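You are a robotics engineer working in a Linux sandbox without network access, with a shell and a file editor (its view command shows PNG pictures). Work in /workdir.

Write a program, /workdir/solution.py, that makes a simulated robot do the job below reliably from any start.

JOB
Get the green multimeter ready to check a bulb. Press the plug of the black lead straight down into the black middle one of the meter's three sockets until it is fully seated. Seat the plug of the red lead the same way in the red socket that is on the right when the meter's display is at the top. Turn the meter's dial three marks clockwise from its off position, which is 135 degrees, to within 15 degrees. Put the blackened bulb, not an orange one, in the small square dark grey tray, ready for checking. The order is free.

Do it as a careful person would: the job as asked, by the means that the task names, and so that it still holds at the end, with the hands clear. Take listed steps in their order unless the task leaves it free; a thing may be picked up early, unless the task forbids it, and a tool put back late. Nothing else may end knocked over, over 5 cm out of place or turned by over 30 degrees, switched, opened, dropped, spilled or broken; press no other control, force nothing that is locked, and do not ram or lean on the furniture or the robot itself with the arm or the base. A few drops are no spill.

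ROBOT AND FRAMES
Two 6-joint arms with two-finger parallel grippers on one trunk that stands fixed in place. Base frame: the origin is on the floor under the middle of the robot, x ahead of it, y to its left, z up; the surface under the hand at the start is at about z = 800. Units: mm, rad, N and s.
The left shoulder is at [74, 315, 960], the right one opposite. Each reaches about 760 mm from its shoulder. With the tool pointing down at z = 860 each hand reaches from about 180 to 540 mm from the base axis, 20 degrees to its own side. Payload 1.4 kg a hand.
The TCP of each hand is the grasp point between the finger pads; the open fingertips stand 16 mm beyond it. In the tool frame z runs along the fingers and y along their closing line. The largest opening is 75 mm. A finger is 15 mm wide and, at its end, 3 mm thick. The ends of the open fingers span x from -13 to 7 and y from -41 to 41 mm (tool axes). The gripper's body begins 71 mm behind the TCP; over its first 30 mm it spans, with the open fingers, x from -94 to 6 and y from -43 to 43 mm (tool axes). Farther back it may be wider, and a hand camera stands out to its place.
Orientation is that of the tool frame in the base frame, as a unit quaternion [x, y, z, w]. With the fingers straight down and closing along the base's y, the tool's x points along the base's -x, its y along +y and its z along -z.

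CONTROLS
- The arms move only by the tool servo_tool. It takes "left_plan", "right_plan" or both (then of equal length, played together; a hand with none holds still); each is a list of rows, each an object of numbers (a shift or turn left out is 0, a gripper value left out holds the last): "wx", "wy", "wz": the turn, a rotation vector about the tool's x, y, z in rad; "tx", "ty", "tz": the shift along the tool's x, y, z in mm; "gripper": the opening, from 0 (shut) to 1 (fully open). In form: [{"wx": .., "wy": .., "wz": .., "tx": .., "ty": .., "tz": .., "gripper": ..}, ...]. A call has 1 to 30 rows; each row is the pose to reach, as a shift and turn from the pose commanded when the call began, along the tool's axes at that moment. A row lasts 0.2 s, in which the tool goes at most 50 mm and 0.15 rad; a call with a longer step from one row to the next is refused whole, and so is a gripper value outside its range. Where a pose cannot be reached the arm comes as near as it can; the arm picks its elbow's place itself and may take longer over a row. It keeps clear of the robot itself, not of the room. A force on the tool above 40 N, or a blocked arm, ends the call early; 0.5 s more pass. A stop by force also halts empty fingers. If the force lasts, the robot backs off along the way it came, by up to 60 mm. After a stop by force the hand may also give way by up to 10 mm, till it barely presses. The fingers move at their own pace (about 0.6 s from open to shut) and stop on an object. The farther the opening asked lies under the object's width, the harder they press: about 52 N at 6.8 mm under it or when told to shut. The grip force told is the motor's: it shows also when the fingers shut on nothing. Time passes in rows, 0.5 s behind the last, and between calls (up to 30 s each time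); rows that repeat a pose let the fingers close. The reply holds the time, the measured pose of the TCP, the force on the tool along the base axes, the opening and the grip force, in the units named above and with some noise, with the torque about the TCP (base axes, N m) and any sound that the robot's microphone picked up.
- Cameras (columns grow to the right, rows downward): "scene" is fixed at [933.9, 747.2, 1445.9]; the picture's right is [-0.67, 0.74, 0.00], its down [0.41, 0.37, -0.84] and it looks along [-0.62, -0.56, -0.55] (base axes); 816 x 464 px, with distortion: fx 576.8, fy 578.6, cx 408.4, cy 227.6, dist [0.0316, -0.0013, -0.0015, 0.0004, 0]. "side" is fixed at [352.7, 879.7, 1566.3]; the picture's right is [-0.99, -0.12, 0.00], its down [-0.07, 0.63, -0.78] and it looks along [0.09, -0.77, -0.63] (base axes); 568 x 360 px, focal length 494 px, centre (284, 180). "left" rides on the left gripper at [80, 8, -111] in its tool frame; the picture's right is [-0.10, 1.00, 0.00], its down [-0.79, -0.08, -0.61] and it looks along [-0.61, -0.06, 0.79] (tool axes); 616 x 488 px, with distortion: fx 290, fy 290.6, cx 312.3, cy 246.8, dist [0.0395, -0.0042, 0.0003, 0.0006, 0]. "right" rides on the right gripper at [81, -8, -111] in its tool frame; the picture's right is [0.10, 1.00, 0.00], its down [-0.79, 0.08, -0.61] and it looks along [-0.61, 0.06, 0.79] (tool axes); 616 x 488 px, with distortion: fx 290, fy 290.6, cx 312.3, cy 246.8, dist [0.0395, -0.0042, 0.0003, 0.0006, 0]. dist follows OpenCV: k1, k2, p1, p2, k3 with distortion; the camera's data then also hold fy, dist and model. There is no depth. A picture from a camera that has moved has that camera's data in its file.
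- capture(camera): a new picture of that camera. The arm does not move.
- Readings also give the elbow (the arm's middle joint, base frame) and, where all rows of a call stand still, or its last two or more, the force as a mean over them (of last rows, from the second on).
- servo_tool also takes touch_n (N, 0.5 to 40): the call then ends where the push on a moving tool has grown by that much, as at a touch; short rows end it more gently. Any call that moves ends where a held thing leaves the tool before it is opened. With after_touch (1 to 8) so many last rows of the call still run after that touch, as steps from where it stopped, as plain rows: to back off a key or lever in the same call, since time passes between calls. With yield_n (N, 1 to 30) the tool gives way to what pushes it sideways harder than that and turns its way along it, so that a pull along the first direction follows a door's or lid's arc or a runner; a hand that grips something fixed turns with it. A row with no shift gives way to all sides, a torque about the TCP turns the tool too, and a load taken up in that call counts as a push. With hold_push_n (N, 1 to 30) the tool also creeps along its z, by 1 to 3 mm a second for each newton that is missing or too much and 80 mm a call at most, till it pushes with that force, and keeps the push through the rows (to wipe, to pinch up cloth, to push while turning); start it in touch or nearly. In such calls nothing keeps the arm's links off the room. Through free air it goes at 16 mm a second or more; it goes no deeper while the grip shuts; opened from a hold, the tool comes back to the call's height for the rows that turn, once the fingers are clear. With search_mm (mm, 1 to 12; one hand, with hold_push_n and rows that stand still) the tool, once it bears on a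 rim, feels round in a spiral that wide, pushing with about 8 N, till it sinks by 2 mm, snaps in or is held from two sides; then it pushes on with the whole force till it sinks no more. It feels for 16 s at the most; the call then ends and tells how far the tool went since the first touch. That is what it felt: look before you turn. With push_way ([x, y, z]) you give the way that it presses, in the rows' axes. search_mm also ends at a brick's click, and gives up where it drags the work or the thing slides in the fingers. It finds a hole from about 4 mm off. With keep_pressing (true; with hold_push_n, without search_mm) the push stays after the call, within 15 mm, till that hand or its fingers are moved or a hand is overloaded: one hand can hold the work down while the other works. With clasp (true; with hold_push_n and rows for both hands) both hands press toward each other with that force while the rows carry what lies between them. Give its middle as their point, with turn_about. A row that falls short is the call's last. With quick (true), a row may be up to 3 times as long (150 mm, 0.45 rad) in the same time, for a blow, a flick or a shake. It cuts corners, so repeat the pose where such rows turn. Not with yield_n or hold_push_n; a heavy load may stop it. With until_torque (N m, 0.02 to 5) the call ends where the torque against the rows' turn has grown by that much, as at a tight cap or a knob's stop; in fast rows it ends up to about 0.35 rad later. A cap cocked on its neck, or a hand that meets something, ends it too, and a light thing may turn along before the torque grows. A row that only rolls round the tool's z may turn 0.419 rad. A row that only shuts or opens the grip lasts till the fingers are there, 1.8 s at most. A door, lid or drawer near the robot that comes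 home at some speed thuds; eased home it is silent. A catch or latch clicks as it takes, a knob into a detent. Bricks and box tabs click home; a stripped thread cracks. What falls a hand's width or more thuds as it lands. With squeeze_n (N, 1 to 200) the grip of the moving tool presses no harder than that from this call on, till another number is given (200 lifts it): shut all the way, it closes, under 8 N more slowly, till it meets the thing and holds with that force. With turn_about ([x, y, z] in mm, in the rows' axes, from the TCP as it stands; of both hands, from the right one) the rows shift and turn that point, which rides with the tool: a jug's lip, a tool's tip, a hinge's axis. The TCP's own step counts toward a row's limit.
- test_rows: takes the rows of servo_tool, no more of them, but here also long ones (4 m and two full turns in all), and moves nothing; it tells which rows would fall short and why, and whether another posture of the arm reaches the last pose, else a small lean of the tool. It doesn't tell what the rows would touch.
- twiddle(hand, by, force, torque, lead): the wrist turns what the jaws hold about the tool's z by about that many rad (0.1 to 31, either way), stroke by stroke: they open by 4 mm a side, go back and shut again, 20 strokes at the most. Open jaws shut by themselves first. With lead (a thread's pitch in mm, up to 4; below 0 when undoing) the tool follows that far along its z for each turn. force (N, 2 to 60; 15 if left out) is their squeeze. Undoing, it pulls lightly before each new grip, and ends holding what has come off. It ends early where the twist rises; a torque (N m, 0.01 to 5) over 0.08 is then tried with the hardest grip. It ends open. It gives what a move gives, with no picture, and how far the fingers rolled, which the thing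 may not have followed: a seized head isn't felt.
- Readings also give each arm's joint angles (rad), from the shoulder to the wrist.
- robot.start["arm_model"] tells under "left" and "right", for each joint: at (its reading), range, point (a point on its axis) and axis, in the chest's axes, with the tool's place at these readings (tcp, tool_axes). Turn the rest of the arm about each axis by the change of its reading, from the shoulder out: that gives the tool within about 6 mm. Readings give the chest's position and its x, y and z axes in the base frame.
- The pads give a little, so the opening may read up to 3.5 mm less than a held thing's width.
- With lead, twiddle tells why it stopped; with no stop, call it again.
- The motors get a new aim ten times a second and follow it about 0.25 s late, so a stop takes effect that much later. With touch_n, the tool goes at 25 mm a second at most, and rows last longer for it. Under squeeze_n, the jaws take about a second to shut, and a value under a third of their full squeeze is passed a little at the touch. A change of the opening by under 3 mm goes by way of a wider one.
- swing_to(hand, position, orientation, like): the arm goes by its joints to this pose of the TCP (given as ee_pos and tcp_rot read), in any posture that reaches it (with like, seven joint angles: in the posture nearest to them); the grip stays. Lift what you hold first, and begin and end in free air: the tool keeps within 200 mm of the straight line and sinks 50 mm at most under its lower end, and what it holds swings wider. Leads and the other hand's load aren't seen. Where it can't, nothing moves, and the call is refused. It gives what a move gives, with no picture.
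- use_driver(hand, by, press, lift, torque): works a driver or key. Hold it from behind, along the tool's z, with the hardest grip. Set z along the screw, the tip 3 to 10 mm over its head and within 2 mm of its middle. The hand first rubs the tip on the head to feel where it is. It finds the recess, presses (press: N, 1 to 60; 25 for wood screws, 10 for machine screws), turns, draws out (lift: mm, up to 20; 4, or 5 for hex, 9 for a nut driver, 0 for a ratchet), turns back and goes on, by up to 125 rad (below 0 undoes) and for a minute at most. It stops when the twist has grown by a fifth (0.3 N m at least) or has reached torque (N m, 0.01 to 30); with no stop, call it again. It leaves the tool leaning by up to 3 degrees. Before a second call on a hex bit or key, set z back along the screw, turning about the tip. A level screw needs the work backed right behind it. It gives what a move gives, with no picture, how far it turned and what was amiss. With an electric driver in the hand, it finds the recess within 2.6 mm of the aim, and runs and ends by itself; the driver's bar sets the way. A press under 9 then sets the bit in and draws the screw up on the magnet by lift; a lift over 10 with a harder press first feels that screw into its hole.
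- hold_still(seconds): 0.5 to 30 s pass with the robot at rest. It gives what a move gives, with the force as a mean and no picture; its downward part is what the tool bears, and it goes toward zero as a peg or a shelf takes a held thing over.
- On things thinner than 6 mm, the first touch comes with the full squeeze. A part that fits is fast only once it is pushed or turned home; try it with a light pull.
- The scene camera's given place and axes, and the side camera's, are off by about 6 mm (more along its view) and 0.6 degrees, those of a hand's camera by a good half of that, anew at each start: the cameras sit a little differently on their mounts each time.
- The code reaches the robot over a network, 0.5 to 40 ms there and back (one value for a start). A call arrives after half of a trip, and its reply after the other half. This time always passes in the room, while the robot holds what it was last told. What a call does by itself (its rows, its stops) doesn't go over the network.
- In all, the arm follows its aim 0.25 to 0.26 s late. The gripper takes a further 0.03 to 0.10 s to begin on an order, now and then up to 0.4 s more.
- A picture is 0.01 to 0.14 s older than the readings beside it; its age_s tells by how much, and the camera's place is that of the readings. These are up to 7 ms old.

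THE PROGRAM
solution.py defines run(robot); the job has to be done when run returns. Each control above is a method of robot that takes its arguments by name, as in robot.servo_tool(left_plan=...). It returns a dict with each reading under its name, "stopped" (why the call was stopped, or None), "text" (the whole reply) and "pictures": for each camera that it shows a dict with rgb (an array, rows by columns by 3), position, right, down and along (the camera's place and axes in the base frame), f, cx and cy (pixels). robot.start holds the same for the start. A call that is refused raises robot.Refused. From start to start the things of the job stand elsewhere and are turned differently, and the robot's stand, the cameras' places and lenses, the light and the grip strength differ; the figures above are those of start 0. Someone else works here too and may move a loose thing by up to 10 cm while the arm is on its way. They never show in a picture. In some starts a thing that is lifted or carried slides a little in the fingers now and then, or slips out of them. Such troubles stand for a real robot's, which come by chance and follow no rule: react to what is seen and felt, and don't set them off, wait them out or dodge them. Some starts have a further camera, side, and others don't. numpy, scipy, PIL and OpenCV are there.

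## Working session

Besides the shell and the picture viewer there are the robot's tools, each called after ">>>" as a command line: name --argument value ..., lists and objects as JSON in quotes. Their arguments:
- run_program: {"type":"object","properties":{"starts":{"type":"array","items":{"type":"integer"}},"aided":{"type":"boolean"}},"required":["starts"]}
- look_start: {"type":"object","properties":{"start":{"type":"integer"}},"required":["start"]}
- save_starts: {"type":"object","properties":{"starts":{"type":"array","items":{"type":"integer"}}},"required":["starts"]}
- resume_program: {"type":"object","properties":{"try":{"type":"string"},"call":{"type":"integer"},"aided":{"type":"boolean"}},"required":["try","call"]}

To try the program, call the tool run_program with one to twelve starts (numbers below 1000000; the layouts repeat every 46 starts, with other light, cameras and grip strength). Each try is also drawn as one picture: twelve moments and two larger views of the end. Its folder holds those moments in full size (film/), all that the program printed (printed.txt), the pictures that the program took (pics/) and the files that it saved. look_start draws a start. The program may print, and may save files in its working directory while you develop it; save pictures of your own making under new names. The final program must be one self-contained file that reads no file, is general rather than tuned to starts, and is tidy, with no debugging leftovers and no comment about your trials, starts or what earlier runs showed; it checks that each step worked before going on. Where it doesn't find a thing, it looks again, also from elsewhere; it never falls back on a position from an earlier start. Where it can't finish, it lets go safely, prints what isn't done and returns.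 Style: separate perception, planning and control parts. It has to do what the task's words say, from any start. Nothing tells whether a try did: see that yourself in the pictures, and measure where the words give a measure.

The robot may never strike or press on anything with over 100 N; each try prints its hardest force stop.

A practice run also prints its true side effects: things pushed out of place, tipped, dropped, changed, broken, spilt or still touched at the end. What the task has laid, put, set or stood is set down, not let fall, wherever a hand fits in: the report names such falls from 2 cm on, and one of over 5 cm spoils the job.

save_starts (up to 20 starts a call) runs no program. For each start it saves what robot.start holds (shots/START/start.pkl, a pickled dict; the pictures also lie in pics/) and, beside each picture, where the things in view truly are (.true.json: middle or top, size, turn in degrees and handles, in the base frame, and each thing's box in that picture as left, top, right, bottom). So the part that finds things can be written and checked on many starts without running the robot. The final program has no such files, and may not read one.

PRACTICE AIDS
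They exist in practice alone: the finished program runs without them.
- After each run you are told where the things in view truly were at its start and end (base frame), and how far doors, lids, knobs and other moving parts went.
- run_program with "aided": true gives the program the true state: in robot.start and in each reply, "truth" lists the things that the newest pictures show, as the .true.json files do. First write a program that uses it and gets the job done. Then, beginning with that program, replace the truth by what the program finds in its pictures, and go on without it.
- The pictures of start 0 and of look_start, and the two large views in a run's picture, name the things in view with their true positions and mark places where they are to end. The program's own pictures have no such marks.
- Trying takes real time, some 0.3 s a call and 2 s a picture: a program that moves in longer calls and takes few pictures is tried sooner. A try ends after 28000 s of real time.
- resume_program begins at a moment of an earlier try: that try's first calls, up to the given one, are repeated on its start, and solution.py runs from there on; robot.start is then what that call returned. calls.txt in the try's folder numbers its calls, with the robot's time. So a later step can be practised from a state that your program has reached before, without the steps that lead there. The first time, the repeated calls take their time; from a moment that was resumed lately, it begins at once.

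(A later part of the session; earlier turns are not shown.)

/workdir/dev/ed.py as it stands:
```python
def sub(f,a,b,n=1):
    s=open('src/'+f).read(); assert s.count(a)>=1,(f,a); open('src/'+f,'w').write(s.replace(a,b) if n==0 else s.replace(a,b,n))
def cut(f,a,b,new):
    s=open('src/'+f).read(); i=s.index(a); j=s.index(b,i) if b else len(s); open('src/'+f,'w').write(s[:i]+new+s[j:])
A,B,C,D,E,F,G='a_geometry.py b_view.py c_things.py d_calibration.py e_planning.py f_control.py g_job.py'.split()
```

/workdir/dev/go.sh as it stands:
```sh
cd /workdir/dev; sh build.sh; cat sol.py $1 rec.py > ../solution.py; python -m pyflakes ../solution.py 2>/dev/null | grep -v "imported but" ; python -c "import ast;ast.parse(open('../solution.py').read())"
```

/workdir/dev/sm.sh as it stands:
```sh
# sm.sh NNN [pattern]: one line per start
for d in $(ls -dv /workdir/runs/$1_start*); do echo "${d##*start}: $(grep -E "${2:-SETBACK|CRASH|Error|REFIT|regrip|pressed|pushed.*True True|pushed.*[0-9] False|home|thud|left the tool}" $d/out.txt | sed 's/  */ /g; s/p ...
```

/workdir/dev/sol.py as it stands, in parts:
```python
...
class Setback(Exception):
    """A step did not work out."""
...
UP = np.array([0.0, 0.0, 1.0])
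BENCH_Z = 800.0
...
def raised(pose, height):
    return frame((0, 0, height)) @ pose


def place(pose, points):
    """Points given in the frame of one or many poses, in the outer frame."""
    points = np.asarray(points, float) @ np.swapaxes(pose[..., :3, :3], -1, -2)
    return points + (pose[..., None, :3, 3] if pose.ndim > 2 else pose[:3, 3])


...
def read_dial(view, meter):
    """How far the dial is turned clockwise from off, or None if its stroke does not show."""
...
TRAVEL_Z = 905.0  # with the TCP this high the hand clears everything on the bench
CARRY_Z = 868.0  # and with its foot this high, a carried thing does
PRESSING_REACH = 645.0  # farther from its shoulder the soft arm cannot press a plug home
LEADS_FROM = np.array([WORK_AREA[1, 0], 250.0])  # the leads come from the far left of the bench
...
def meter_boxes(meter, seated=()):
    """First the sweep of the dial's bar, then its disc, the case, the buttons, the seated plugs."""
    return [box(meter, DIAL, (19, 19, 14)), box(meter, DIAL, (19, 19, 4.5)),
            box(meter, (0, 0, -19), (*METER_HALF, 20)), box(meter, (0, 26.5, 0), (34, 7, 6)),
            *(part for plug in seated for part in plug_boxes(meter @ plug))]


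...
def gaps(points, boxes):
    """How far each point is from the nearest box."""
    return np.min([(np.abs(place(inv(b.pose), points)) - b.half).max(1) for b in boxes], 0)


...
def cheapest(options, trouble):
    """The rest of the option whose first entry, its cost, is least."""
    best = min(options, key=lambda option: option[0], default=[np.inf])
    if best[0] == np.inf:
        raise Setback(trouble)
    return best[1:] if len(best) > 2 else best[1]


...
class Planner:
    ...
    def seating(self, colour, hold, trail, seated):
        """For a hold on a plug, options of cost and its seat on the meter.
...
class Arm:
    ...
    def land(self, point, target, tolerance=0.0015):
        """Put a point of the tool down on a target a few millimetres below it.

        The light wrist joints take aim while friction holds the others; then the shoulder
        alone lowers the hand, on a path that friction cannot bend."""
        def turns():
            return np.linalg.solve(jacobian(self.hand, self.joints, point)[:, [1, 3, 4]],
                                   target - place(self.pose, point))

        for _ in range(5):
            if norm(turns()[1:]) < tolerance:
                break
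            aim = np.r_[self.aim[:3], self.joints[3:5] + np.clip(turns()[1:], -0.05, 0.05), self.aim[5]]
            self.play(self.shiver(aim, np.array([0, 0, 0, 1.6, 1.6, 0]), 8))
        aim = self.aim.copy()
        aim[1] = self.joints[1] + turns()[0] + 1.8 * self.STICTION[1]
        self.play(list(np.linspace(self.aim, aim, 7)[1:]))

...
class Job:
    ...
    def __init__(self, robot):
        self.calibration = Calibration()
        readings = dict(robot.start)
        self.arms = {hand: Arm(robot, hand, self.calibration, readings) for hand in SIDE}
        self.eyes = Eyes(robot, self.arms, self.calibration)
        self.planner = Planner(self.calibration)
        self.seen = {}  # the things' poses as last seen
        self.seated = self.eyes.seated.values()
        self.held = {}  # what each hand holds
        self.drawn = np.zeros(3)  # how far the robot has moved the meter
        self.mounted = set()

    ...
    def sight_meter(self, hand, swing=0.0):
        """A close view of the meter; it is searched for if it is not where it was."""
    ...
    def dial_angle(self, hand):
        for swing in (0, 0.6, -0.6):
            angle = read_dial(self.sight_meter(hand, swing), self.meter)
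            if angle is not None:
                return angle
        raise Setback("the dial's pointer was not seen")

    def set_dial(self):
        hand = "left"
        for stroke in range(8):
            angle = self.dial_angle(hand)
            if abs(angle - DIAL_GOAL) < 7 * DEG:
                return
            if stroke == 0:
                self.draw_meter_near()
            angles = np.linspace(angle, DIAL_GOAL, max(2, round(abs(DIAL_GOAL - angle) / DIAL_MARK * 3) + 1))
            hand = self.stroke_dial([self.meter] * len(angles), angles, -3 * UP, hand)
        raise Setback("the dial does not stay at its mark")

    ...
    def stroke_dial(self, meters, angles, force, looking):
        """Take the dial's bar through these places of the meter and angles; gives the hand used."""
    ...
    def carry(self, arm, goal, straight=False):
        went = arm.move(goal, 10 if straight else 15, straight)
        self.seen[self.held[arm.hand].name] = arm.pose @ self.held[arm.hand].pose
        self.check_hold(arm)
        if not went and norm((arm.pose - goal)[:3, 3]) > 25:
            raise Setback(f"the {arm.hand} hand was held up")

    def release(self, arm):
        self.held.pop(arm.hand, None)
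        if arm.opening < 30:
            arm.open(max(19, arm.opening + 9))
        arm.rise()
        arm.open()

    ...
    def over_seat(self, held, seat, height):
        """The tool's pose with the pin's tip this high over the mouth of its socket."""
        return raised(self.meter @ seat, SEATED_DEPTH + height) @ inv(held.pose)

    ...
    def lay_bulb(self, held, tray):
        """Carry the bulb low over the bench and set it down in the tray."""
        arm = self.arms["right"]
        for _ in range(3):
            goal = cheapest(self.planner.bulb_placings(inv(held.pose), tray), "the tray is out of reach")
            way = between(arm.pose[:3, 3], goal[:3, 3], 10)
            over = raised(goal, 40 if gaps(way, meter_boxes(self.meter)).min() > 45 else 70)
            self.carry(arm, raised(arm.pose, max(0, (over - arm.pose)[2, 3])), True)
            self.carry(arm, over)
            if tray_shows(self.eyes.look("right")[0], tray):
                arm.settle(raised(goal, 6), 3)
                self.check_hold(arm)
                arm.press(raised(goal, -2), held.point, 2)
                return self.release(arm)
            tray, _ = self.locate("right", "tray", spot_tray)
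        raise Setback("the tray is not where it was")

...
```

View /workdir/dev/a.png

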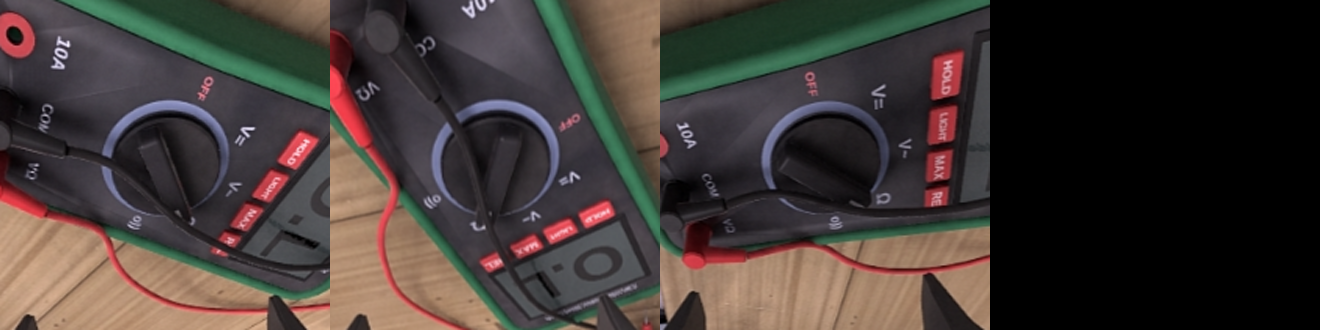

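View /workdir/runs/018_start30/film.png

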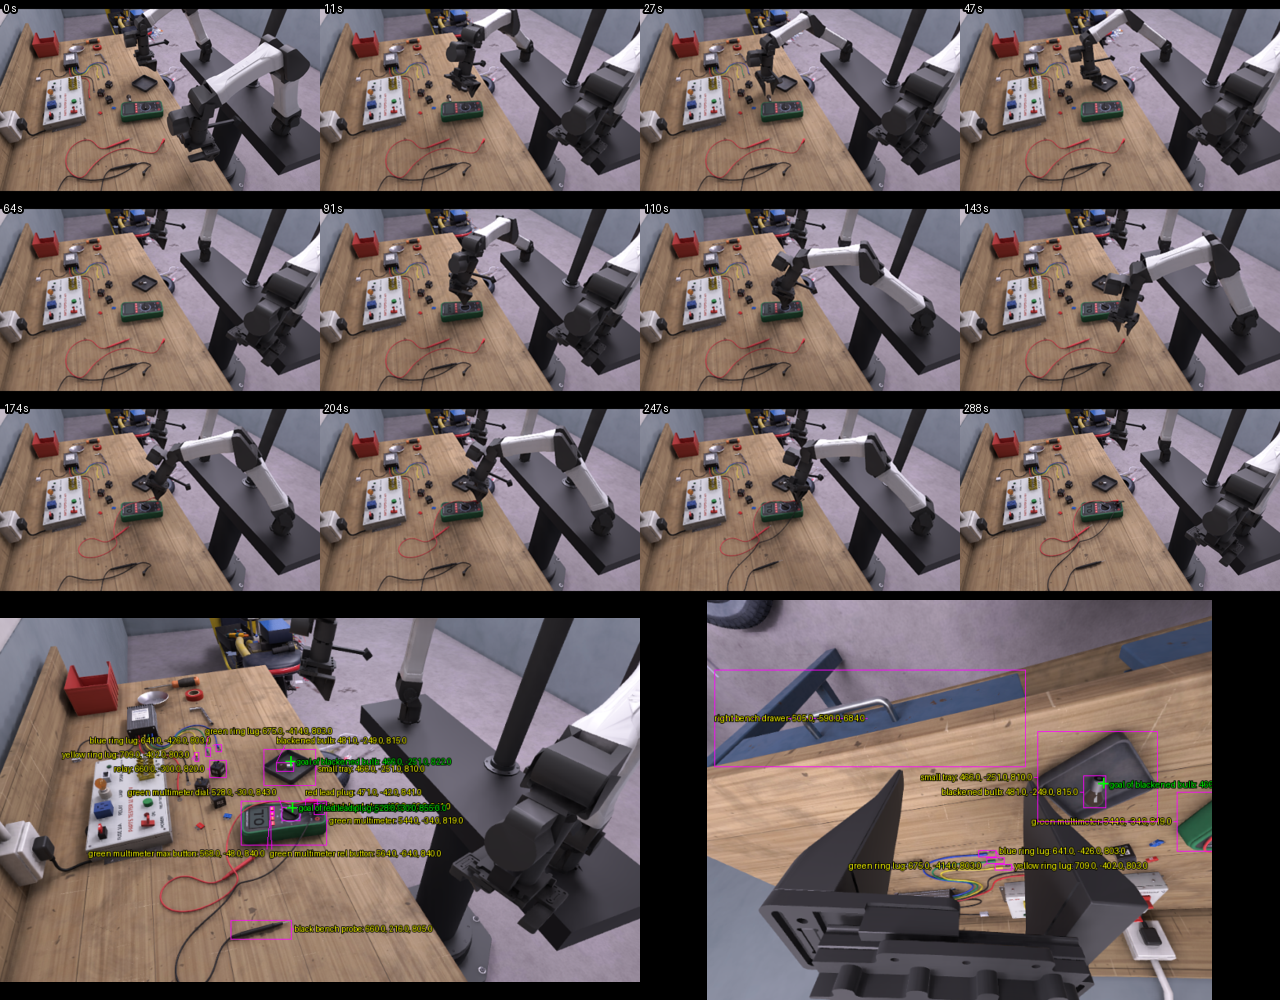

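```bash
cd /workdir/dev; cat > e1.py <<'E'
from ed import *
sub(E,"CARRY_Z = 868.0  # and with its foot this high, a carried thing does\n","CARRY_Z = 868.0  # with its pin this high a carried plug does\nLEAD_Z = 935.0  # and from this height its lead hangs clear of what lies near\n")
sub(G,'''        for _ in range(5):
            self.carry(arm, raised(arm.pose, max(0, CARRY_Z - place(arm.pose, held.point)[2])), True)
            seat = cheapest(self.planner.seating(held.colour, inv(held.pose), held.trail, self.seated),
                            f"the {held.colour} socket is out of reach")
            self.carry(arm, self.over_seat(held, seat, 30))
''','''        for _ in range(5):
            seat = cheapest(self.planner.seating(held.colour, inv(held.pose), held.trail, self.seated),
                            f"the {held.colour} socket is out of reach")
            goal = self.over_seat(held, seat, 30)
            self.carry_over(arm, goal, LEAD_Z if norm((goal - arm.pose)[:2, 3]) > 60 else CARRY_Z)
            self.carry(arm, goal, True)
''')
sub(G,'''    def release(self, arm):''','''    def carry_over(self, arm, goal, height):
        """Lift what the hand holds to this height and carry it to above a pose of the hand."""
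        point = self.held[arm.hand].point
        for pose, straight in ((arm.pose, True), (goal, False)):
            self.carry(arm, raised(pose, max(0, height - place(pose, point)[2])), straight)

    def release(self, arm):''')
sub(G,'''            over = raised(goal, 40 if gaps(way, meter_boxes(self.meter)).min() > 45 else 70)
            self.carry(arm, raised(arm.pose, max(0, (over - arm.pose)[2, 3])), True)
            self.carry(arm, over)
''','''            free = gaps(way, meter_boxes(self.meter)).min() > 45
            self.carry_over(arm, goal, BENCH_Z + (55 if free else 85))
''')
sub(G,'''        for swing in (0, 0.6, -0.6):
            angle = read_dial(self.sight_meter(hand, swing), self.meter)
            if angle is not None:
                return angle
        raise Setback("the dial's pointer was not seen")
''','''        """The dial's angle; if a lead has since come to lie on its pointer, the last one read."""
        for swing in (0, 0.6, -0.6):
            angle = read_dial(self.sight_meter(hand, swing), self.meter)
            if angle is not None:
                self.dial = angle
                break
        if self.dial is None:
            raise Setback("the dial's pointer was not seen")
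        return self.dial
''')
sub(G,'''            hand = self.stroke_dial([self.meter] * len(angles), angles, -3 * UP, hand)
''','''            self.dial = None
            hand = self.stroke_dial([self.meter] * len(angles), angles, -3 * UP, hand)
''')
sub(G,"        self.seated = self.eyes.seated.values()\n","        self.dial = None  # its angle, if that was read since it was last turned\n        self.seated = self.eyes.seated.values()\n")
E
python e1.py; sh go.sh none.py; python -c "print([l+46*k for k,l in zip(range(10,30),[30,27,20,18,10,7,33,34,35,1,2,3])])"
```

```text
[490, 533, 572, 616, 654, 697, 769, 816, 863, 875, 922, 969]
```

>>> run_program --starts '[490,533,572,616,654,697,769,816,863,875,922,969]'

```text
start 490: the program ran to its end; ended at 423 s after 232 calls; force stops 0; side effects: none; picture: runs/019_start490/film.png
truly, at the start (base frame, mm): 
truly, at the end (base frame, mm): black lead plug middle [460.0, -20.0, 841.0], turned -58.0 degrees; green multimeter middle [544.0, -33.0, 819.0], turned -103.0 degrees; red lead plug middle [470.0, -40.0, 841.0], turned 70.0 degrees; green multimeter dial middle [527.0, -29.0, 843.0], turned to 135.0 degrees (shut 0.0, open 180.0); blackened bulb middle [480.0, -244.0, 815.0], turned -79.0 degrees; small tray middle [466.0, -251.0, 810.0], turned -58.0 degrees; blue ring lug middle [641.0, -426.0, 803.0], turned -85.0 degrees; relay middle [660.0, -300.0, 820.0], turned -40.0 degrees; right bench drawer middle [505.0, -590.0, 684.0], slid to 0.0 (shut 0.0, open 320.0); green ring lug middle [675.0, -414.0, 803.0], turned -89.0 degrees; black bench probe middle [653.0, 232.0, 805.0], turned 154.0 degrees; green multimeter rel button middle [564.0, -63.0, 840.0], slid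 to -0.0 (shut 0.0, open 2.0); indicator bulb middle [707.0, 332.0, 811.0], turned -50.0 degrees; yellow ring lug middle [709.0, -402.0, 803.0], turned -93.0 degrees; green multimeter max button middle [567.0, -47.0, 840.0], slid to -0.0 (shut 0.0, open 2.0)
truly, parts that move: green multimeter dial turns from 0 (shut) to 180 (open) degrees: 0 at the start, 0 to 135 on the way, 135 at the end; right bench drawer slides from 0 (shut) to 320 (open) mm: 0 at the start, 0 to 0 on the way, 0 at the end; green multimeter rel button slides from 0 (shut) to 2 (open) mm: -0 at the start, -0 to -0 on the way, -0 at the end; green multimeter light button slides from 0 (shut) to 2 (open) mm: -0 at the start, -0 to -0 on the way, -0 at the end; green multimeter max button slides from 0 (shut) to 2 (open) mm: -0 at the start, -0 to -0 on the way, -0 at the end; green multimeter hold button slides from 0 (shut) to 2 (open) mm: -0 at the start, -0 to -0 on the way, -0 at the end

start 533: the program ran to its end; ended at 282 s after 152 calls; force stops 0; side effects: none; picture: runs/019_start533/film.png
truly, at the start (base frame, mm): 
truly, at the end (base frame, mm): black lead plug middle [389.0, -64.0, 841.0], turned 110.0 degrees; green multimeter middle [455.0, -41.0, 819.0], turned -71.0 degrees; red lead plug middle [397.0, -87.0, 841.0], turned 95.0 degrees; green multimeter dial middle [439.0, -47.0, 843.0], turned to 134.9 degrees (shut 0.0, open 180.0); blackened bulb middle [422.0, -317.0, 815.0], turned 38.0 degrees; small tray middle [404.0, -314.0, 810.0], turned 62.0 degrees; blue ring lug middle [641.0, -476.0, 803.0], turned -85.0 degrees; relay middle [660.0, -350.0, 820.0], turned -40.0 degrees; green multimeter rel button middle [488.0,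 -57.0, 840.0], slid to -0.0 (shut 0.0, open 2.0); green multimeter max button middle [483.0, -41.0, 840.0], slid to -0.0 (shut 0.0, open 2.0); green ring lug middle [675.0, -464.0, 803.0], turned -89.0 degrees; green multimeter light button middle [477.0, -25.0, 840.0], slid to -0.0 (shut 0.0, open 2.0); right bench drawer middle [505.0, -640.0, 684.0], slid to 0.0 (shut 0.0, open 320.0); green multimeter hold button middle [472.0, -9.0, 840.0], slid to -0.0 (shut 0.0, open 2.0); relay middle [680.0, -220.0, 820.0], turned -76.0 degrees
truly, parts that move: green multimeter dial turns from 0 (shut) to 180 (open) degrees: 0 at the start, 0 to 134.9 on the way, 134.9 at the end; green multimeter rel button slides from 0 (shut) to 2 (open) mm: -0 at the start, -0 to -0 on the way, -0 at the end; green multimeter max button slides from 0 (shut) to 2 (open) mm: -0 at the start, -0 to -0 on the way, -0 at the end; green multimeter light button slides from 0 (shut) to 2 (open) mm: -0 at the start, -0 to -0 on the way, -0 at the end; green multimeter hold button slides from 0 (shut) to 2 (open) mm: -0 at the start, -0 to -0 on the way, -0 at the end; left bench drawer slides from 0 (shut) to 320 (open) mm: 0 at the start, 0 to 0 on the way, 0 at the end; right bench drawer slides from 0 (shut) to 320 (open) mm: 0 at the start, 0 to 0 on the way, 0 at the end

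start 572: the program ran to its end; ended at 235 s after 137 calls; force stops 0; side effects: none; picture: runs/019_start572/film.png
truly, at the start (base frame, mm): black lead plug middle [428.0, 336.0, 816.0], turned 67.0 degrees; green multimeter middle [329.0, 113.0, 819.0], turned 19.0 degrees; red lead plug middle [470.0, 220.0, 816.0], turned 176.0 degrees; green multimeter dial middle [335.0, 97.0, 843.0], turned to 0.0 degrees (shut 0.0, open 180.0); blackened bulb middle [480.0, -101.0, 811.0], turned -90.0 degrees; small tray middle [320.0, -152.0, 810.0], turned -29.0 degrees; green multimeter rel button middle [345.0, 146.0, 840.0], slid to -0.0 (shut 0.0, open 2.0); green multimeter max button middle [329.0, 141.0, 840.0], slid to -0.0 (shut 0.0, open 2.0); relay middle [560.0, -250.0, 820.0], turned -40.0 degrees; blue ring lug middle [541.0, -376.0, 803.0], turned -85.0 degrees; green multimeter light button middle [313.0, 135.0, 840.0], slid to -0.0 (shut 0.0, open 2.0); green multimeter hold button middle [297.0, 129.0, 840.0], slid to -0.0 (shut 0.0, open 2.0); green ring lug middle [575.0, -364.0, 803.0], turned -89.0 degrees; black bench probe middle [578.0, 266.0, 805.0], turned 174.0 degrees; yellow ring lug middle [609.0, -352.0, 803.0], turned -93.0 degrees; indicator bulb middle [607.0, 382.0, 811.0], turned -50.0 degrees
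truly, at the end (base frame, mm): black lead plug middle [357.0, 32.0, 841.0], turned 17.0 degrees; green multimeter middle [330.0, 114.0, 819.0], turned 19.0 degrees; red lead plug middle [384.0, 48.0, 841.0], turned 96.0 degrees; green multimeter dial middle [335.0, 97.0, 843.0], turned to 135.0 degrees (shut 0.0, open 180.0); blackened bulb middle [330.0, -146.0, 815.0], turned -148.0 degrees; small tray middle [319.0, -152.0, 810.0], turned -29.0 degrees; green multimeter rel button middle [345.0, 146.0, 840.0], slid to -0.0 (shut 0.0, open 2.0); green multimeter max button middle [329.0, 141.0, 840.0], slid to -0.0 (shut 0.0, open 2.0); green multimeter light button middle [313.0, 136.0, 840.0], slid to -0.0 (shut 0.0, open 2.0); green multimeter hold button middle [298.0, 130.0, 840.0], slid to -0.0 (shut 0.0, open 2.0); blue ring lug middle [541.0, -376.0, 803.0], turned -85.0 degrees; green ring lug middle [575.0, -364.0, 803.0], turned -89.0 degrees; relay middle [560.0, -250.0, 820.0], turned -40.0 degrees; black bench probe middle [563.0, 267.0, 805.0], turned 165.0 degrees; right bench drawer middle [405.0, -540.0, 684.0], slid to 0.0 (shut 0.0, open 320.0); indicator bulb middle [607.0, 382.0, 811.0], turned -50.0 degrees
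truly, parts that move: green multimeter dial turns from 0 (shut) to 180 (open) degrees: 0 at the start, 0 to 135 on the way, 135 at the end; green multimeter rel button slides from 0 (shut) to 2 (open) mm: -0 at the start, -0 to -0 on the way, -0 at the end; green multimeter max button slides from 0 (shut) to 2 (open) mm: -0 at the start, -0 to -0 on the way, -0 at the end; green multimeter light button slides from 0 (shut) to 2 (open) mm: -0 at the start, -0 to -0 on the way, -0 at the end; green multimeter hold button slides from 0 (shut) to 2 (open) mm: -0 at the start, -0 to -0 on the way, -0 at the end; left bench drawer slides from 0 (shut) to 320 (open) mm: 0 at the start, 0 to 0 on the way, 0 at the end; right bench drawer slides from 0 (shut) to 320 (open) mm: 0 at the start, 0 to 0 on the way, 0 at the end

start 616: the program ran to its end; ended at 390 s after 218 calls; force stops 0; side effects: none; picture: runs/019_start616/film.png
truly, at the start (base frame, mm): 
truly, at the end (base frame, mm): black lead plug middle [436.0, 27.0, 841.0], turned 180.0 degrees; green multimeter middle [443.0, 97.0, 819.0], turned -5.0 degrees; red lead plug middle [467.0, 18.0, 841.0], turned 94.0 degrees; green multimeter dial middle [441.0, 80.0, 843.0], turned to 134.8 degrees (shut 0.0, open 180.0); blackened bulb middle [464.0, -89.0, 815.0], turned 138.0 degrees; small tray middle [457.0, -96.0, 810.0], turned 127.0 degrees; green multimeter hold button middle [420.0, 125.0, 840.0], slid to -0.0 (shut 0.0, open 2.0); green multimeter light button middle [437.0, 124.0, 840.0], slid to -0.0 (shut 0.0, open 2.0); green multimeter max button middle [453.0, 122.0, 840.0], slid to -0.0 (shut 0.0, open 2.0); green multimeter rel button middle [470.0, 121.0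, 840.0], slid to -0.0 (shut 0.0, open 2.0); blue ring lug middle [641.0, -426.0, 803.0], turned -85.0 degrees; right bench drawer middle [505.0, -590.0, 684.0], slid to 0.0 (shut 0.0, open 320.0); relay middle [660.0, -300.0, 820.0], turned -40.0 degrees; green ring lug middle [675.0, -414.0, 803.0], turned -89.0 degrees
truly, parts that move: green multimeter dial turns from 0 (shut) to 180 (open) degrees: 0 at the start, 0 to 135 on the way, 134.8 at the end; green multimeter hold button slides from 0 (shut) to 2 (open) mm: -0 at the start, -0 to -0 on the way, -0 at the end; green multimeter light button slides from 0 (shut) to 2 (open) mm: -0 at the start, -0 to -0 on the way, -0 at the end; green multimeter max button slides from 0 (shut) to 2 (open) mm: -0 at the start, -0 to -0 on the way, -0 at the end; green multimeter rel button slides from 0 (shut) to 2 (open) mm: -0 at the start, -0 to -0 on the way, -0 at the end; right bench drawer slides from 0 (shut) to 320 (open) mm: 0 at the start, 0 to 0 on the way, 0 at the end; left bench drawer slides from 0 (shut) to 320 (open) mm: 0 at the start, 0 to 0 on the way, 0 at the end

start 654: the program ran to its end; ended at 771 s after 438 calls; force stops 0; side effects: none; picture: runs/019_start654/film.png
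truly, at the start (base frame, mm): black lead plug middle [525.0, 264.0, 816.0], turned 75.0 degrees; green multimeter middle [624.0, 43.0, 819.0], turned 89.0 degrees; red lead plug middle [508.0, 221.0, 816.0], turned 49.0 degrees; green multimeter dial middle [641.0, 43.0, 843.0], turned to 0.0 degrees (shut 0.0, open 180.0); blackened bulb middle [580.0, -101.0, 811.0], turned -90.0 degrees; small tray middle [404.0, -21.0, 810.0], turned 178.0 degrees; relay middle [660.0, -250.0, 820.0], turned -40.0 degrees; left bench drawer middle [505.0, 140.0, 684.0], slid to 0.0 (shut 0.0, open 320.0); green ring lug middle [675.0, -364.0, 803.0], turned -89.0 degrees; black bench probe middle [678.0, 266.0, 805.0], turned 174.0 degrees; green multimeter rel button middle [598.0, 69.0, 840.0], slid to -0.0 (shut 0.0, open 2.0); green multimeter max button middle [598.0, 52.0, 840.0], slid to -0.0 (shut 0.0, open 2.0); yellow ring lug middle [709.0, -352.0, 803.0], turned -93.0 degrees; right bench drawer middle [505.0, -540.0, 684.0], slid to 0.0 (shut 0.0, open 320.0); indicator bulb middle [707.0, 382.0, 811.0], turned -50.0 degrees; red bench probe middle [678.0, 154.0, 805.0], turned -174.0 degrees
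truly, at the end (base frame, mm): black lead plug middle [713.0, 45.0, 841.0], turned 88.0 degrees; green multimeter middle [626.0, 48.0, 819.0], turned 89.0 degrees; red lead plug middle [713.0, 68.0, 841.0], turned 91.0 degrees; green multimeter dial middle [643.0, 47.0, 843.0], turned to 134.4 degrees (shut 0.0, open 180.0); blackened bulb middle [416.0, -12.0, 815.0], turned -114.0 degrees; small tray middle [404.0, -21.0, 810.0], turned 178.0 degrees; blue ring lug middle [641.0, -376.0, 803.0], turned -85.0 degrees; right bench drawer middle [505.0, -540.0, 684.0], slid to 0.0 (shut 0.0, open 320.0); green ring lug middle [675.0, -364.0, 803.0], turned -89.0 degrees; relay middle [660.0, -250.0, 820.0], turned -40.0 degrees; yellow ring lug middle [709.0, -352.0, 803.0], turned -93.0 degrees; socket wrench middle [665.0, -584.0, 806.0], turned -81.0 degrees; left bench drawer middle [505.0, 140.0, 684.0], slid to 0.0 (shut 0.0, open 320.0)
truly, parts that move: green multimeter dial turns from 0 (shut) to 180 (open) degrees: 0 at the start, 0 to 136.4 on the way, 134.4 at the end; left bench drawer slides from 0 (shut) to 320 (open) mm: 0 at the start, 0 to 0 on the way, 0 at the end; green multimeter rel button slides from 0 (shut) to 2 (open) mm: -0 at the start, -0 to -0 on the way, -0 at the end; green multimeter max button slides from 0 (shut) to 2 (open) mm: -0 at the start, -0 to -0 on the way, -0 at the end; right bench drawer slides from 0 (shut) to 320 (open) mm: 0 at the start, 0 to 0 on the way, 0 at the end; green multimeter light button slides from 0 (shut) to 2 (open) mm: -0 at the start, -0 to -0 on the way, -0 at the end; green multimeter hold button slides from 0 (shut) to 2 (open) mm: -0 at the start, -0 to -0 on the way, -0 at the end; tester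 power switch turns from -16 (shut) to 16 (open) degrees: -16 at the start, -16 to -16 on the way, -16 at the end

start 697: the program ran to its end; ended at 420 s after 234 calls; force stops 0; side effects: none; picture: runs/019_start697/film.png
truly, at the start (base frame, mm): 
truly, at the end (base frame, mm): black lead plug middle [448.0, -39.0, 841.0], turned 177.0 degrees; green multimeter middle [468.0, 28.0, 819.0], turned -15.0 degrees; red lead plug middle [477.0, -53.0, 841.0], turned 89.0 degrees; green multimeter dial middle [463.0, 11.0, 843.0], turned to 134.9 degrees (shut 0.0, open 180.0); blackened bulb middle [484.0, -230.0, 815.0], turned -98.0 degrees; small tray middle [480.0, -231.0, 810.0], turned 19.0 degrees; green multimeter hold button middle [450.0, 60.0, 840.0], slid to -0.0 (shut 0.0, open 2.0); green multimeter light button middle [466.0, 55.0, 840.0], slid to -0.0 (shut 0.0, open 2.0); blue ring lug middle [641.0, -426.0, 803.0], turned -85.0 degrees; green multimeter max button middle [483.0, 51.0, 840.0], slid to -0.0 (shut 0.0, open 2.0); right bench drawer middle [505.0, -590.0, 684.0], slid to 0.0 (shut 0.0, open 320.0); green multimeter rel button middle [499.0, 46.0, 840.0], slid to -0.0 (shut 0.0, open 2.0); relay middle [660.0, -300.0, 820.0], turned -40.0 degrees; green ring lug middle [675.0, -414.0, 803.0], turned -89.0 degrees; black bench probe middle [650.0, 207.0, 805.0], turned 164.0 degrees
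truly, parts that move: green multimeter dial turns from 0 (shut) to 180 (open) degrees: 0 at the start, 0 to 135.2 on the way, 134.9 at the end; green multimeter hold button slides from 0 (shut) to 2 (open) mm: -0 at the start, -0 to -0 on the way, -0 at the end; right bench drawer slides from 0 (shut) to 320 (open) mm: 0 at the start, 0 to 0 on the way, 0 at the end; green multimeter light button slides from 0 (shut) to 2 (open) mm: -0 at the start, -0 to -0 on the way, -0 at the end; green multimeter max button slides from 0 (shut) to 2 (open) mm: -0 at the start, -0 to -0 on the way, -0 at the end; green multimeter rel button slides from 0 (shut) to 2 (open) mm: -0 at the start, -0 to -0 on the way, -0 at the end; left bench drawer slides from 0 (shut) to 320 (open) mm: 0 at the start, 0 to 0 on the way, 0 at the end

start 769: the program ran to its end; ended at 267 s after 153 calls; force stops 0; side effects: none; picture: runs/019_start769/film.png
truly, at the start (base frame, mm): 
truly, at the end (base frame, mm): 
truly, parts that move: green multimeter dial turns from 0 (shut) to 180 (open) degrees: 0 at the start, 0 to 134.9 on the way, 134.9 at the end; green multimeter light button slides from 0 (shut) to 2 (open) mm: -0 at the start, -0 to -0 on the way, -0 at the end; green multimeter hold button slides from 0 (shut) to 2 (open) mm: -0 at the start, -0 to -0 on the way, -0 at the end; green multimeter max button slides from 0 (shut) to 2 (open) mm: -0 at the start, -0 to -0 on the way, -0 at the end; green multimeter rel button slides from 0 (shut) to 2 (open) mm: -0 at the start, -0 to -0 on the way, -0 at the end

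start 816: the program ran to its end; ended at 354 s after 190 calls; force stops 0; side effects: none; picture: runs/019_start816/film.png
truly, at the start (base frame, mm): black lead plug middle [546.0, 271.0, 816.0], turned -100.0 degrees; green multimeter middle [534.0, 7.0, 819.0], turned -63.0 degrees; red lead plug middle [557.0, 141.0, 816.0], turned 23.0 degrees; green multimeter dial middle [519.0, -1.0, 843.0], turned to 0.0 degrees (shut 0.0, open 180.0); blackened bulb middle [630.0, -151.0, 811.0], turned -90.0 degrees; small tray middle [460.0, -265.0, 810.0], turned 25.0 degrees; green multimeter hold button middle [546.0, 41.0, 840.0], slid to -0.0 (shut 0.0, open 2.0); green multimeter light button middle [554.0, 26.0, 840.0], slid to -0.0 (shut 0.0, open 2.0); relay middle [710.0, -300.0, 820.0], turned -40.0 degrees; left bench drawer middle [555.0, 90.0, 684.0], slid to 0.0 (shut 0.0, open 320.0); blue ring lug middle [691.0, -426.0, 803.0], turned -85.0 degrees; green multimeter max button middle [561.0, 11.0, 840.0], slid to -0.0 (shut 0.0, open 2.0); green multimeter rel button middle [569.0, -4.0, 840.0], slid to -0.0 (shut 0.0, open 2.0); black bench lead middle [730.0, 257.0, 804.0]; black bench probe middle [728.0, 216.0, 805.0], turned 174.0 degrees; green ring lug middle [725.0, -414.0, 803.0], turned -89.0 degrees
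truly, at the end (base frame, mm): black lead plug middle [461.0, -18.0, 841.0], turned -180.0 degrees; green multimeter middle [531.0, 8.0, 819.0], turned -64.0 degrees; red lead plug middle [479.0, -46.0, 841.0], turned 89.0 degrees; green multimeter dial middle [516.0, 1.0, 843.0], turned to 135.0 degrees (shut 0.0, open 180.0); blackened bulb middle [465.0, -265.0, 815.0], turned 143.0 degrees; small tray middle [460.0, -265.0, 810.0], turned 25.0 degrees; right bench drawer middle [555.0, -590.0, 684.0], slid to 0.0 (shut 0.0, open 320.0); blue ring lug middle [691.0, -426.0, 803.0], turned -85.0 degrees; green multimeter hold button middle [544.0, 42.0, 840.0], slid to -0.0 (shut 0.0, open 2.0)
truly, parts that move: green multimeter dial turns from 0 (shut) to 180 (open) degrees: 0 at the start, 0 to 135 on the way, 135 at the end; green multimeter hold button slides from 0 (shut) to 2 (open) mm: -0 at the start, -0 to -0 on the way, -0 at the end; green multimeter light button slides from 0 (shut) to 2 (open) mm: -0 at the start, -0 to -0 on the way, -0 at the end; left bench drawer slides from 0 (shut) to 320 (open) mm: 0 at the start, 0 to 0 on the way, 0 at the end; green multimeter max button slides from 0 (shut) to 2 (open) mm: -0 at the start, -0 to -0 on the way, -0 at the end; green multimeter rel button slides from 0 (shut) to 2 (open) mm: -0 at the start, -0 to -0 on the way, -0 at the end; right bench drawer slides from 0 (shut) to 320 (open) mm: 0 at the start, 0 to 0 on the way, 0 at the end

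start 863: the program ran to its end; ended at 299 s after 174 calls; force stops 0; side effects: none; picture: runs/019_start863/film.png
truly, at the start (base frame, mm): 
truly, at the end (base frame, mm): black lead plug middle [352.0, 151.0, 841.0], turned -169.0 degrees; green multimeter middle [380.0, 69.0, 819.0], turned -161.0 degrees; red lead plug middle [330.0, 128.0, 841.0], turned -23.0 degrees; green multimeter dial middle [374.0, 85.0, 843.0], turned to 135.0 degrees (shut 0.0, open 180.0); blackened bulb middle [359.0, -225.0, 815.0], turned -116.0 degrees; small tray middle [355.0, -232.0, 810.0], turned -138.0 degrees; blue ring lug middle [541.0, -426.0, 803.0], turned -85.0 degrees; relay middle [560.0, -300.0, 820.0], turned -40.0 degrees; green ring lug middle [575.0, -414.0, 803.0], turned -89.0 degrees; right bench drawer middle [405.0, -590.0, 684.0], slid to 0.0 (shut 0.0, open 320.0); yellow ring lug middle [609.0, -402.0, 803.0], turned -93.0 degrees; black bench probe middle [564.0, 204.0, 805.0], turned 174.0 degrees; green multimeter hold button middle [412.0, 53.0, 840.0], slid to -0.0 (shut 0.0, open 2.0); green multimeter light button middle [396.0, 47.0, 840.0], slid to -0.0 (shut 0.0, open 2.0); green multimeter max button middle [380.0, 42.0, 840.0], slid to -0.0 (shut 0.0, open 2.0); green multimeter rel button middle [365.0, 36.0, 840.0], slid to -0.0 (shut 0.0, open 2.0)
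truly, parts that move: green multimeter dial turns from 0 (shut) to 180 (open) degrees: 0 at the start, 0 to 135 on the way, 135 at the end; green multimeter max button slides from 0 (shut) to 2 (open) mm: -0 at the start, -0 to -0 on the way, -0 at the end; green multimeter rel button slides from 0 (shut) to 2 (open) mm: -0 at the start, -0 to -0 on the way, -0 at the end; green multimeter light button slides from 0 (shut) to 2 (open) mm: -0 at the start, -0 to -0 on the way, -0 at the end; green multimeter hold button slides from 0 (shut) to 2 (open) mm: -0 at the start, -0 to -0 on the way, -0 at the end; left bench drawer slides from 0 (shut) to 320 (open) mm: 0 at the start, 0 to 0 on the way, 0 at the end; right bench drawer slides from 0 (shut) to 320 (open) mm: 0 at the start, 0 to 0 on the way, 0 at the end

start 875: the program ran to its end; ended at 295 s after 166 calls; force stops 0; side effects: none; picture: runs/019_start875/film.png
truly, at the start (base frame, mm): 
truly, at the end (base frame, mm): black lead plug middle [369.0, -62.0, 841.0], turned 71.0 degrees; green multimeter middle [435.0, -84.0, 819.0], turned -108.0 degrees; red lead plug middle [362.0, -83.0, 841.0], turned 72.0 degrees; green multimeter dial middle [419.0, -78.0, 843.0], turned to 135.0 degrees (shut 0.0, open 180.0); blackened bulb middle [417.0, -272.0, 815.0], turned 143.0 degrees; small tray middle [405.0, -274.0, 810.0], turned -124.0 degrees; green multimeter rel button middle [452.0, -116.0, 840.0], slid to -0.0 (shut 0.0, open 2.0); blue ring lug middle [591.0, -476.0, 803.0], turned -85.0 degrees; relay middle [610.0, -350.0, 820.0], turned -40.0 degrees; green multimeter max button middle [457.0, -100.0, 840.0], slid to -0.0 (shut 0.0, open 2.0); green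 multimeter light button middle [463.0, -84.0, 840.0], slid to -0.0 (shut 0.0, open 2.0); green ring lug middle [625.0, -464.0, 803.0], turned -89.0 degrees; green multimeter hold button middle [468.0, -68.0, 840.0], slid to -0.0 (shut 0.0, open 2.0); indicator bulb middle [657.0, 282.0, 811.0], turned -50.0 degrees; right bench drawer middle [455.0, -640.0, 684.0], slid to 0.0 (shut 0.0, open 320.0); yellow ring lug middle [659.0, -452.0, 803.0], turned -93.0 degrees
truly, parts that move: green multimeter dial turns from 0 (shut) to 180 (open) degrees: 0 at the start, 0 to 135 on the way, 135 at the end; green multimeter hold button slides from 0 (shut) to 2 (open) mm: -0 at the start, -0 to -0 on the way, -0 at the end; green multimeter light button slides from 0 (shut) to 2 (open) mm: -0 at the start, -0 to -0 on the way, -0 at the end; green multimeter max button slides from 0 (shut) to 2 (open) mm: -0 at the start, -0 to -0 on the way, -0 at the end; green multimeter rel button slides from 0 (shut) to 2 (open) mm: -0 at the start, -0 to -0 on the way, -0 at the end; left bench drawer slides from 0 (shut) to 320 (open) mm: 0 at the start, 0 to 0 on the way, 0 at the end; right bench drawer slides from 0 (shut) to 320 (open) mm: 0 at the start, 0 to 0 on the way, 0 at the end

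start 922: the program ran to its end; ended at 264 s after 156 calls; force stops 0; side effects: none; picture: runs/019_start922/film.png
truly, at the start (base frame, mm): black lead plug middle [457.0, 326.0, 816.0], turned -172.0 degrees; green multimeter middle [429.0, 147.0, 819.0], turned -4.0 degrees; red lead plug middle [528.0, 270.0, 816.0], turned 13.0 degrees; green multimeter dial middle [428.0, 130.0, 843.0], turned to 0.0 degrees (shut 0.0, open 180.0); blackened bulb middle [530.0, -101.0, 811.0], turned -90.0 degrees; small tray middle [370.0, -238.0, 810.0], turned -48.0 degrees; green multimeter hold button middle [405.0, 175.0, 840.0], slid to -0.0 (shut 0.0, open 2.0); green multimeter light button middle [422.0, 174.0, 840.0], slid to -0.0 (shut 0.0, open 2.0); green multimeter max button middle [439.0, 173.0, 840.0], slid to -0.0 (shut 0.0, open 2.0); green multimeter rel button middle [456.0, 172.0, 840.0], slid to -0.0 (shut 0.0, open 2.0); blue ring lug middle [591.0, -376.0, 803.0], turned -85.0 degrees; relay middle [610.0, -250.0, 820.0], turned -40.0 degrees; green ring lug middle [625.0, -364.0, 803.0], turned -89.0 degrees; black bench probe middle [628.0, 266.0, 805.0], turned 174.0 degrees; left bench drawer middle [455.0, 140.0, 684.0], slid to 0.0 (shut 0.0, open 320.0); yellow ring lug middle [659.0, -352.0, 803.0], turned -93.0 degrees
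truly, at the end (base frame, mm): black lead plug middle [427.0, 78.0, 841.0], turned -180.0 degrees; green multimeter middle [430.0, 148.0, 819.0], turned -2.0 degrees; red lead plug middle [458.0, 69.0, 841.0], turned 90.0 degrees; green multimeter dial middle [429.0, 131.0, 843.0], turned to 134.9 degrees (shut 0.0, open 180.0); blackened bulb middle [384.0, -237.0, 815.0], turned -160.0 degrees; small tray middle [370.0, -238.0, 810.0], turned -48.0 degrees; green multimeter hold button middle [406.0, 175.0, 840.0], slid to -0.0 (shut 0.0, open 2.0); green multimeter light button middle [423.0, 174.0, 840.0], slid to -0.0 (shut 0.0, open 2.0); green multimeter max button middle [439.0, 174.0, 840.0], slid to -0.0 (shut 0.0, open 2.0); green multimeter rel button middle [456.0, 173.0, 840.0], slid to -0.0 (shut 0.0, open 2.0); blue ring lug middle [591.0, -376.0, 803.0], turned -85.0 degrees; right bench drawer middle [455.0, -540.0, 684.0], slid to 0.0 (shut 0.0, open 320.0); green ring lug middle [625.0, -364.0, 803.0], turned -89.0 degrees; relay middle [610.0, -250.0, 820.0], turned -40.0 degrees; black bench probe middle [622.0, 263.0, 805.0], turned 174.0 degrees; indicator bulb middle [657.0, 382.0, 811.0], turned -50.0 degrees
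truly, parts that move: green multimeter dial turns from 0 (shut) to 180 (open) degrees: 0 at the start, 0 to 135.4 on the way, 134.9 at the end; green multimeter hold button slides from 0 (shut) to 2 (open) mm: -0 at the start, -0 to -0 on the way, -0 at the end; green multimeter light button slides from 0 (shut) to 2 (open) mm: -0 at the start, -0 to -0 on the way, -0 at the end; green multimeter max button slides from 0 (shut) to 2 (open) mm: -0 at the start, -0 to -0 on the way, -0 at the end; green multimeter rel button slides from 0 (shut) to 2 (open) mm: -0 at the start, -0 to -0 on the way, -0 at the end; left bench drawer slides from 0 (shut) to 320 (open) mm: 0 at the start, 0 to 0 on the way, 0 at the end; right bench drawer slides from 0 (shut) to 320 (open) mm: 0 at the start, 0 to 0 on the way, 0 at the end

start 969: the program ran to its end; ended at 297 s after 162 calls; force stops 0; side effects: none; picture: runs/019_start969/film.png
truly, at the start (base frame, mm): black lead plug middle [457.0, 222.0, 816.0], turned -109.0 degrees; green multimeter middle [445.0, 82.0, 819.0], turned -92.0 degrees; red lead plug middle [563.0, 175.0, 816.0], turned 123.0 degrees; green multimeter dial middle [428.0, 83.0, 843.0], turned to 0.0 degrees (shut 0.0, open 180.0); blackened bulb middle [530.0, -151.0, 811.0], turned -90.0 degrees; small tray middle [420.0, -127.0, 810.0], turned -29.0 degrees; green multimeter hold button middle [472.0, 107.0, 840.0], slid to -0.0 (shut 0.0, open 2.0); relay middle [610.0, -300.0, 820.0], turned -40.0 degrees; green multimeter light button middle [471.0, 90.0, 840.0], slid to -0.0 (shut 0.0, open 2.0); blue ring lug middle [591.0, -426.0, 803.0], turned -85.0 degrees; green multimeter max button middle [471.0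, 73.0, 840.0], slid to -0.0 (shut 0.0, open 2.0); green multimeter rel button middle [470.0, 56.0, 840.0], slid to -0.0 (shut 0.0, open 2.0); black bench probe middle [628.0, 216.0, 805.0], turned 174.0 degrees; green ring lug middle [625.0, -414.0, 803.0], turned -89.0 degrees; indicator bulb middle [657.0, 332.0, 811.0], turned -50.0 degrees; black bench lead middle [646.0, 224.0, 803.0]
truly, at the end (base frame, mm): black lead plug middle [366.0, 97.0, 841.0], turned 174.0 degrees; green multimeter middle [443.0, 85.0, 819.0], turned -93.0 degrees; red lead plug middle [372.0, 66.0, 841.0], turned 82.0 degrees; green multimeter dial middle [426.0, 86.0, 843.0], turned to 135.0 degrees (shut 0.0, open 180.0); blackened bulb middle [436.0, -120.0, 815.0], turned 154.0 degrees; small tray middle [420.0, -127.0, 810.0], turned -29.0 degrees; blue ring lug middle [591.0, -426.0, 803.0], turned -85.0 degrees; relay middle [610.0, -300.0, 820.0], turned -40.0 degrees; green multimeter hold button middle [471.0, 108.0, 840.0], slid to -0.0 (shut 0.0, open 2.0); green ring lug middle [625.0, -414.0, 803.0], turned -89.0 degrees; green multimeter light button middle [470.0, 92.0, 840.0], slid to -0.0 (shut 0.0, open 2.0); right bench drawer middle [455.0, -590.0, 684.0], slid to 0.0 (shut 0.0, open 320.0); green multimeter max button middle [469.0, 75.0, 840.0], slid to -0.0 (shut 0.0, open 2.0); yellow ring lug middle [659.0, -402.0, 803.0], turned -93.0 degrees; green multimeter rel button middle [468.0, 58.0, 840.0], slid to -0.0 (shut 0.0, open 2.0); indicator bulb middle [657.0, 332.0, 811.0], turned -50.0 degrees
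truly, parts that move: green multimeter dial turns from 0 (shut) to 180 (open) degrees: 0 at the start, 0 to 135 on the way, 135 at the end; green multimeter hold button slides from 0 (shut) to 2 (open) mm: -0 at the start, -0 to -0 on the way, -0 at the end; green multimeter light button slides from 0 (shut) to 2 (open) mm: -0 at the start, -0 to -0 on the way, -0 at the end; green multimeter max button slides from 0 (shut) to 2 (open) mm: -0 at the start, -0 to -0 on the way, -0 at the end; green multimeter rel button slides from 0 (shut) to 2 (open) mm: -0 at the start, -0 to -0 on the way, -0 at the end; left bench drawer slides from 0 (shut) to 320 (open) mm: 0 at the start, 0 to 0 on the way, 0 at the end; right bench drawer slides from 0 (shut) to 320 (open) mm: 0 at the start, 0 to 0 on the way, 0 at the end
```

```bash
cd /workdir/dev; cp -r src src_019; sh sm.sh 019 "SETBACK|CRASH|Error|righting|REGRASP|pressed|pushed|expected|thud" | sed 's/P12 True [0-9. ]*;//g; s/ True//g' | cut -c1-900;  cat ../runs/019_*/printed.txt
```

```text
490: 105 p[0.1 -0.2 -1.8];118 p[1.9 0.3 -7.5];120 122 P15 12.83 89.0;159 p[-0. -3.1 -0.9];169 p[-0.4 2.4 -1.];182 p[0.5 1.2 -0.9];194 p[-0.9 2.6 -1.1];206 p[-0.5 -0.1 -0.9];216 p[2.5 -0. -7.2];218 220 P15 13.52 66.76;
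533: 93 p[-0.2 -0.1 -6.8];95 97 P15 12.4 77.25;136 p[-0.4 -0.1 -6.1];138 140 P15 13.87 64.45;
572: 82 p[0.1 0.1 -6.6];84 86 P15 13.0 61.59;121 p[0.1 0.3 -6.9];123 125 P15 13.12 67.9;
616: 24 SETBACK the blackened bulb slipped out of the fingers;112 p[-0.4 0.1 -6.8];114 116 P15 12.41 55.06;152 p[-1. -1.8 -0.6];166 p[-0.1 -1.4 -0.4];173 p[0.6 0.1 -0.5];187 p[-1.9 -0.7 -0.6];199 p[3.1 -0.1 -6.];201 203 P15 12.75 77.36;
654: 156 p[-0.4 0.5 -7.3];158 160 P15 12.76 111.55;206 SETBACK no way to stand a plug up;257 righting [533. 257. 803. -74. 10. -9.] [539. 280. 800. 0. 0. -33.];278 SETBACK the fingers missed the fallen black plug;293 righting [531. 252. 803. -77. 8. -5.] [534. 274. 800. -5. 0. -7.] ;314 righting [531. 293. 801. -73. 13. -12.] [538. 316. 800. 0. 0. -15.;332 SETBACK the fingers missed the fallen black plug;342 righting [526. 274. 802. -73. 7. -4.] [529. 298. 800. 0. 0. -5.] [;390 p[3.7 -1. -0.6];403 p[-0.2 0.3 -7.2];405 407 P15 12.88 0.0;
697: 104 p[1.6 0.1 -7.4];106 108 P15 12.95 85.61;147 p[0. -0.6 0.9];161 p[1.6 0.4 1.1];174 p[3. -0.7 1.];186 p[5.1 1.8 1.1];198 p[4. 0.9 1.];210 p[6.3 -0.2 -2.3];212 214 P15 12.93 81.22;
769: 84 p[0.6 0.3 -6.6];86 88 P15 13.19 69.84;127 p[-1.7 0. -4.7];129 131 P15 11.59 52.8;
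816: 107 p[2.1 -1.6 -1.8];119 p[0.2 0.1 -6.8];121 123 P15 11.37 87.57;161 p[-0.2 -0. 0.4];174 p[3.1 -0.2 -5.9];176 178 P15 12.91 77.27;
863: 83 p[0.8 2.2 0.5];93 p[1.7 -0.2 -5.4];95 97 P15 13.08 28.87;133 p[-2.7 -1.7 0.7];145 p[1.9 1.3 1.];154 p[4. 0. -3.9];156 158 P15 11.58 44.43;
875: 99 p[-1.2 0. -6.4];101 103 P15 11.61 64.57;137 p[1.3 -0.6 1.2];150 p[-2.3 0. -5.];152 154 P15 13.06 66.42;
922: 77 p[-0.5 0.1 -6.4];79 81 P15 12.53 74.33;104 expected False;110 expected False;127 p[-1.5 -1.3 2.];140 p[2.2 -0.2 -3.1];142 144 P15 12.58 51.21;
969: 90 p[1.7 0.2 -5.6];92 94 P15 14.15 59.4;132 p[-0.9 -0.4 0.4];146 p[2.7 -0.1 -4.3];148 150 P15 12.97 50.01;
```

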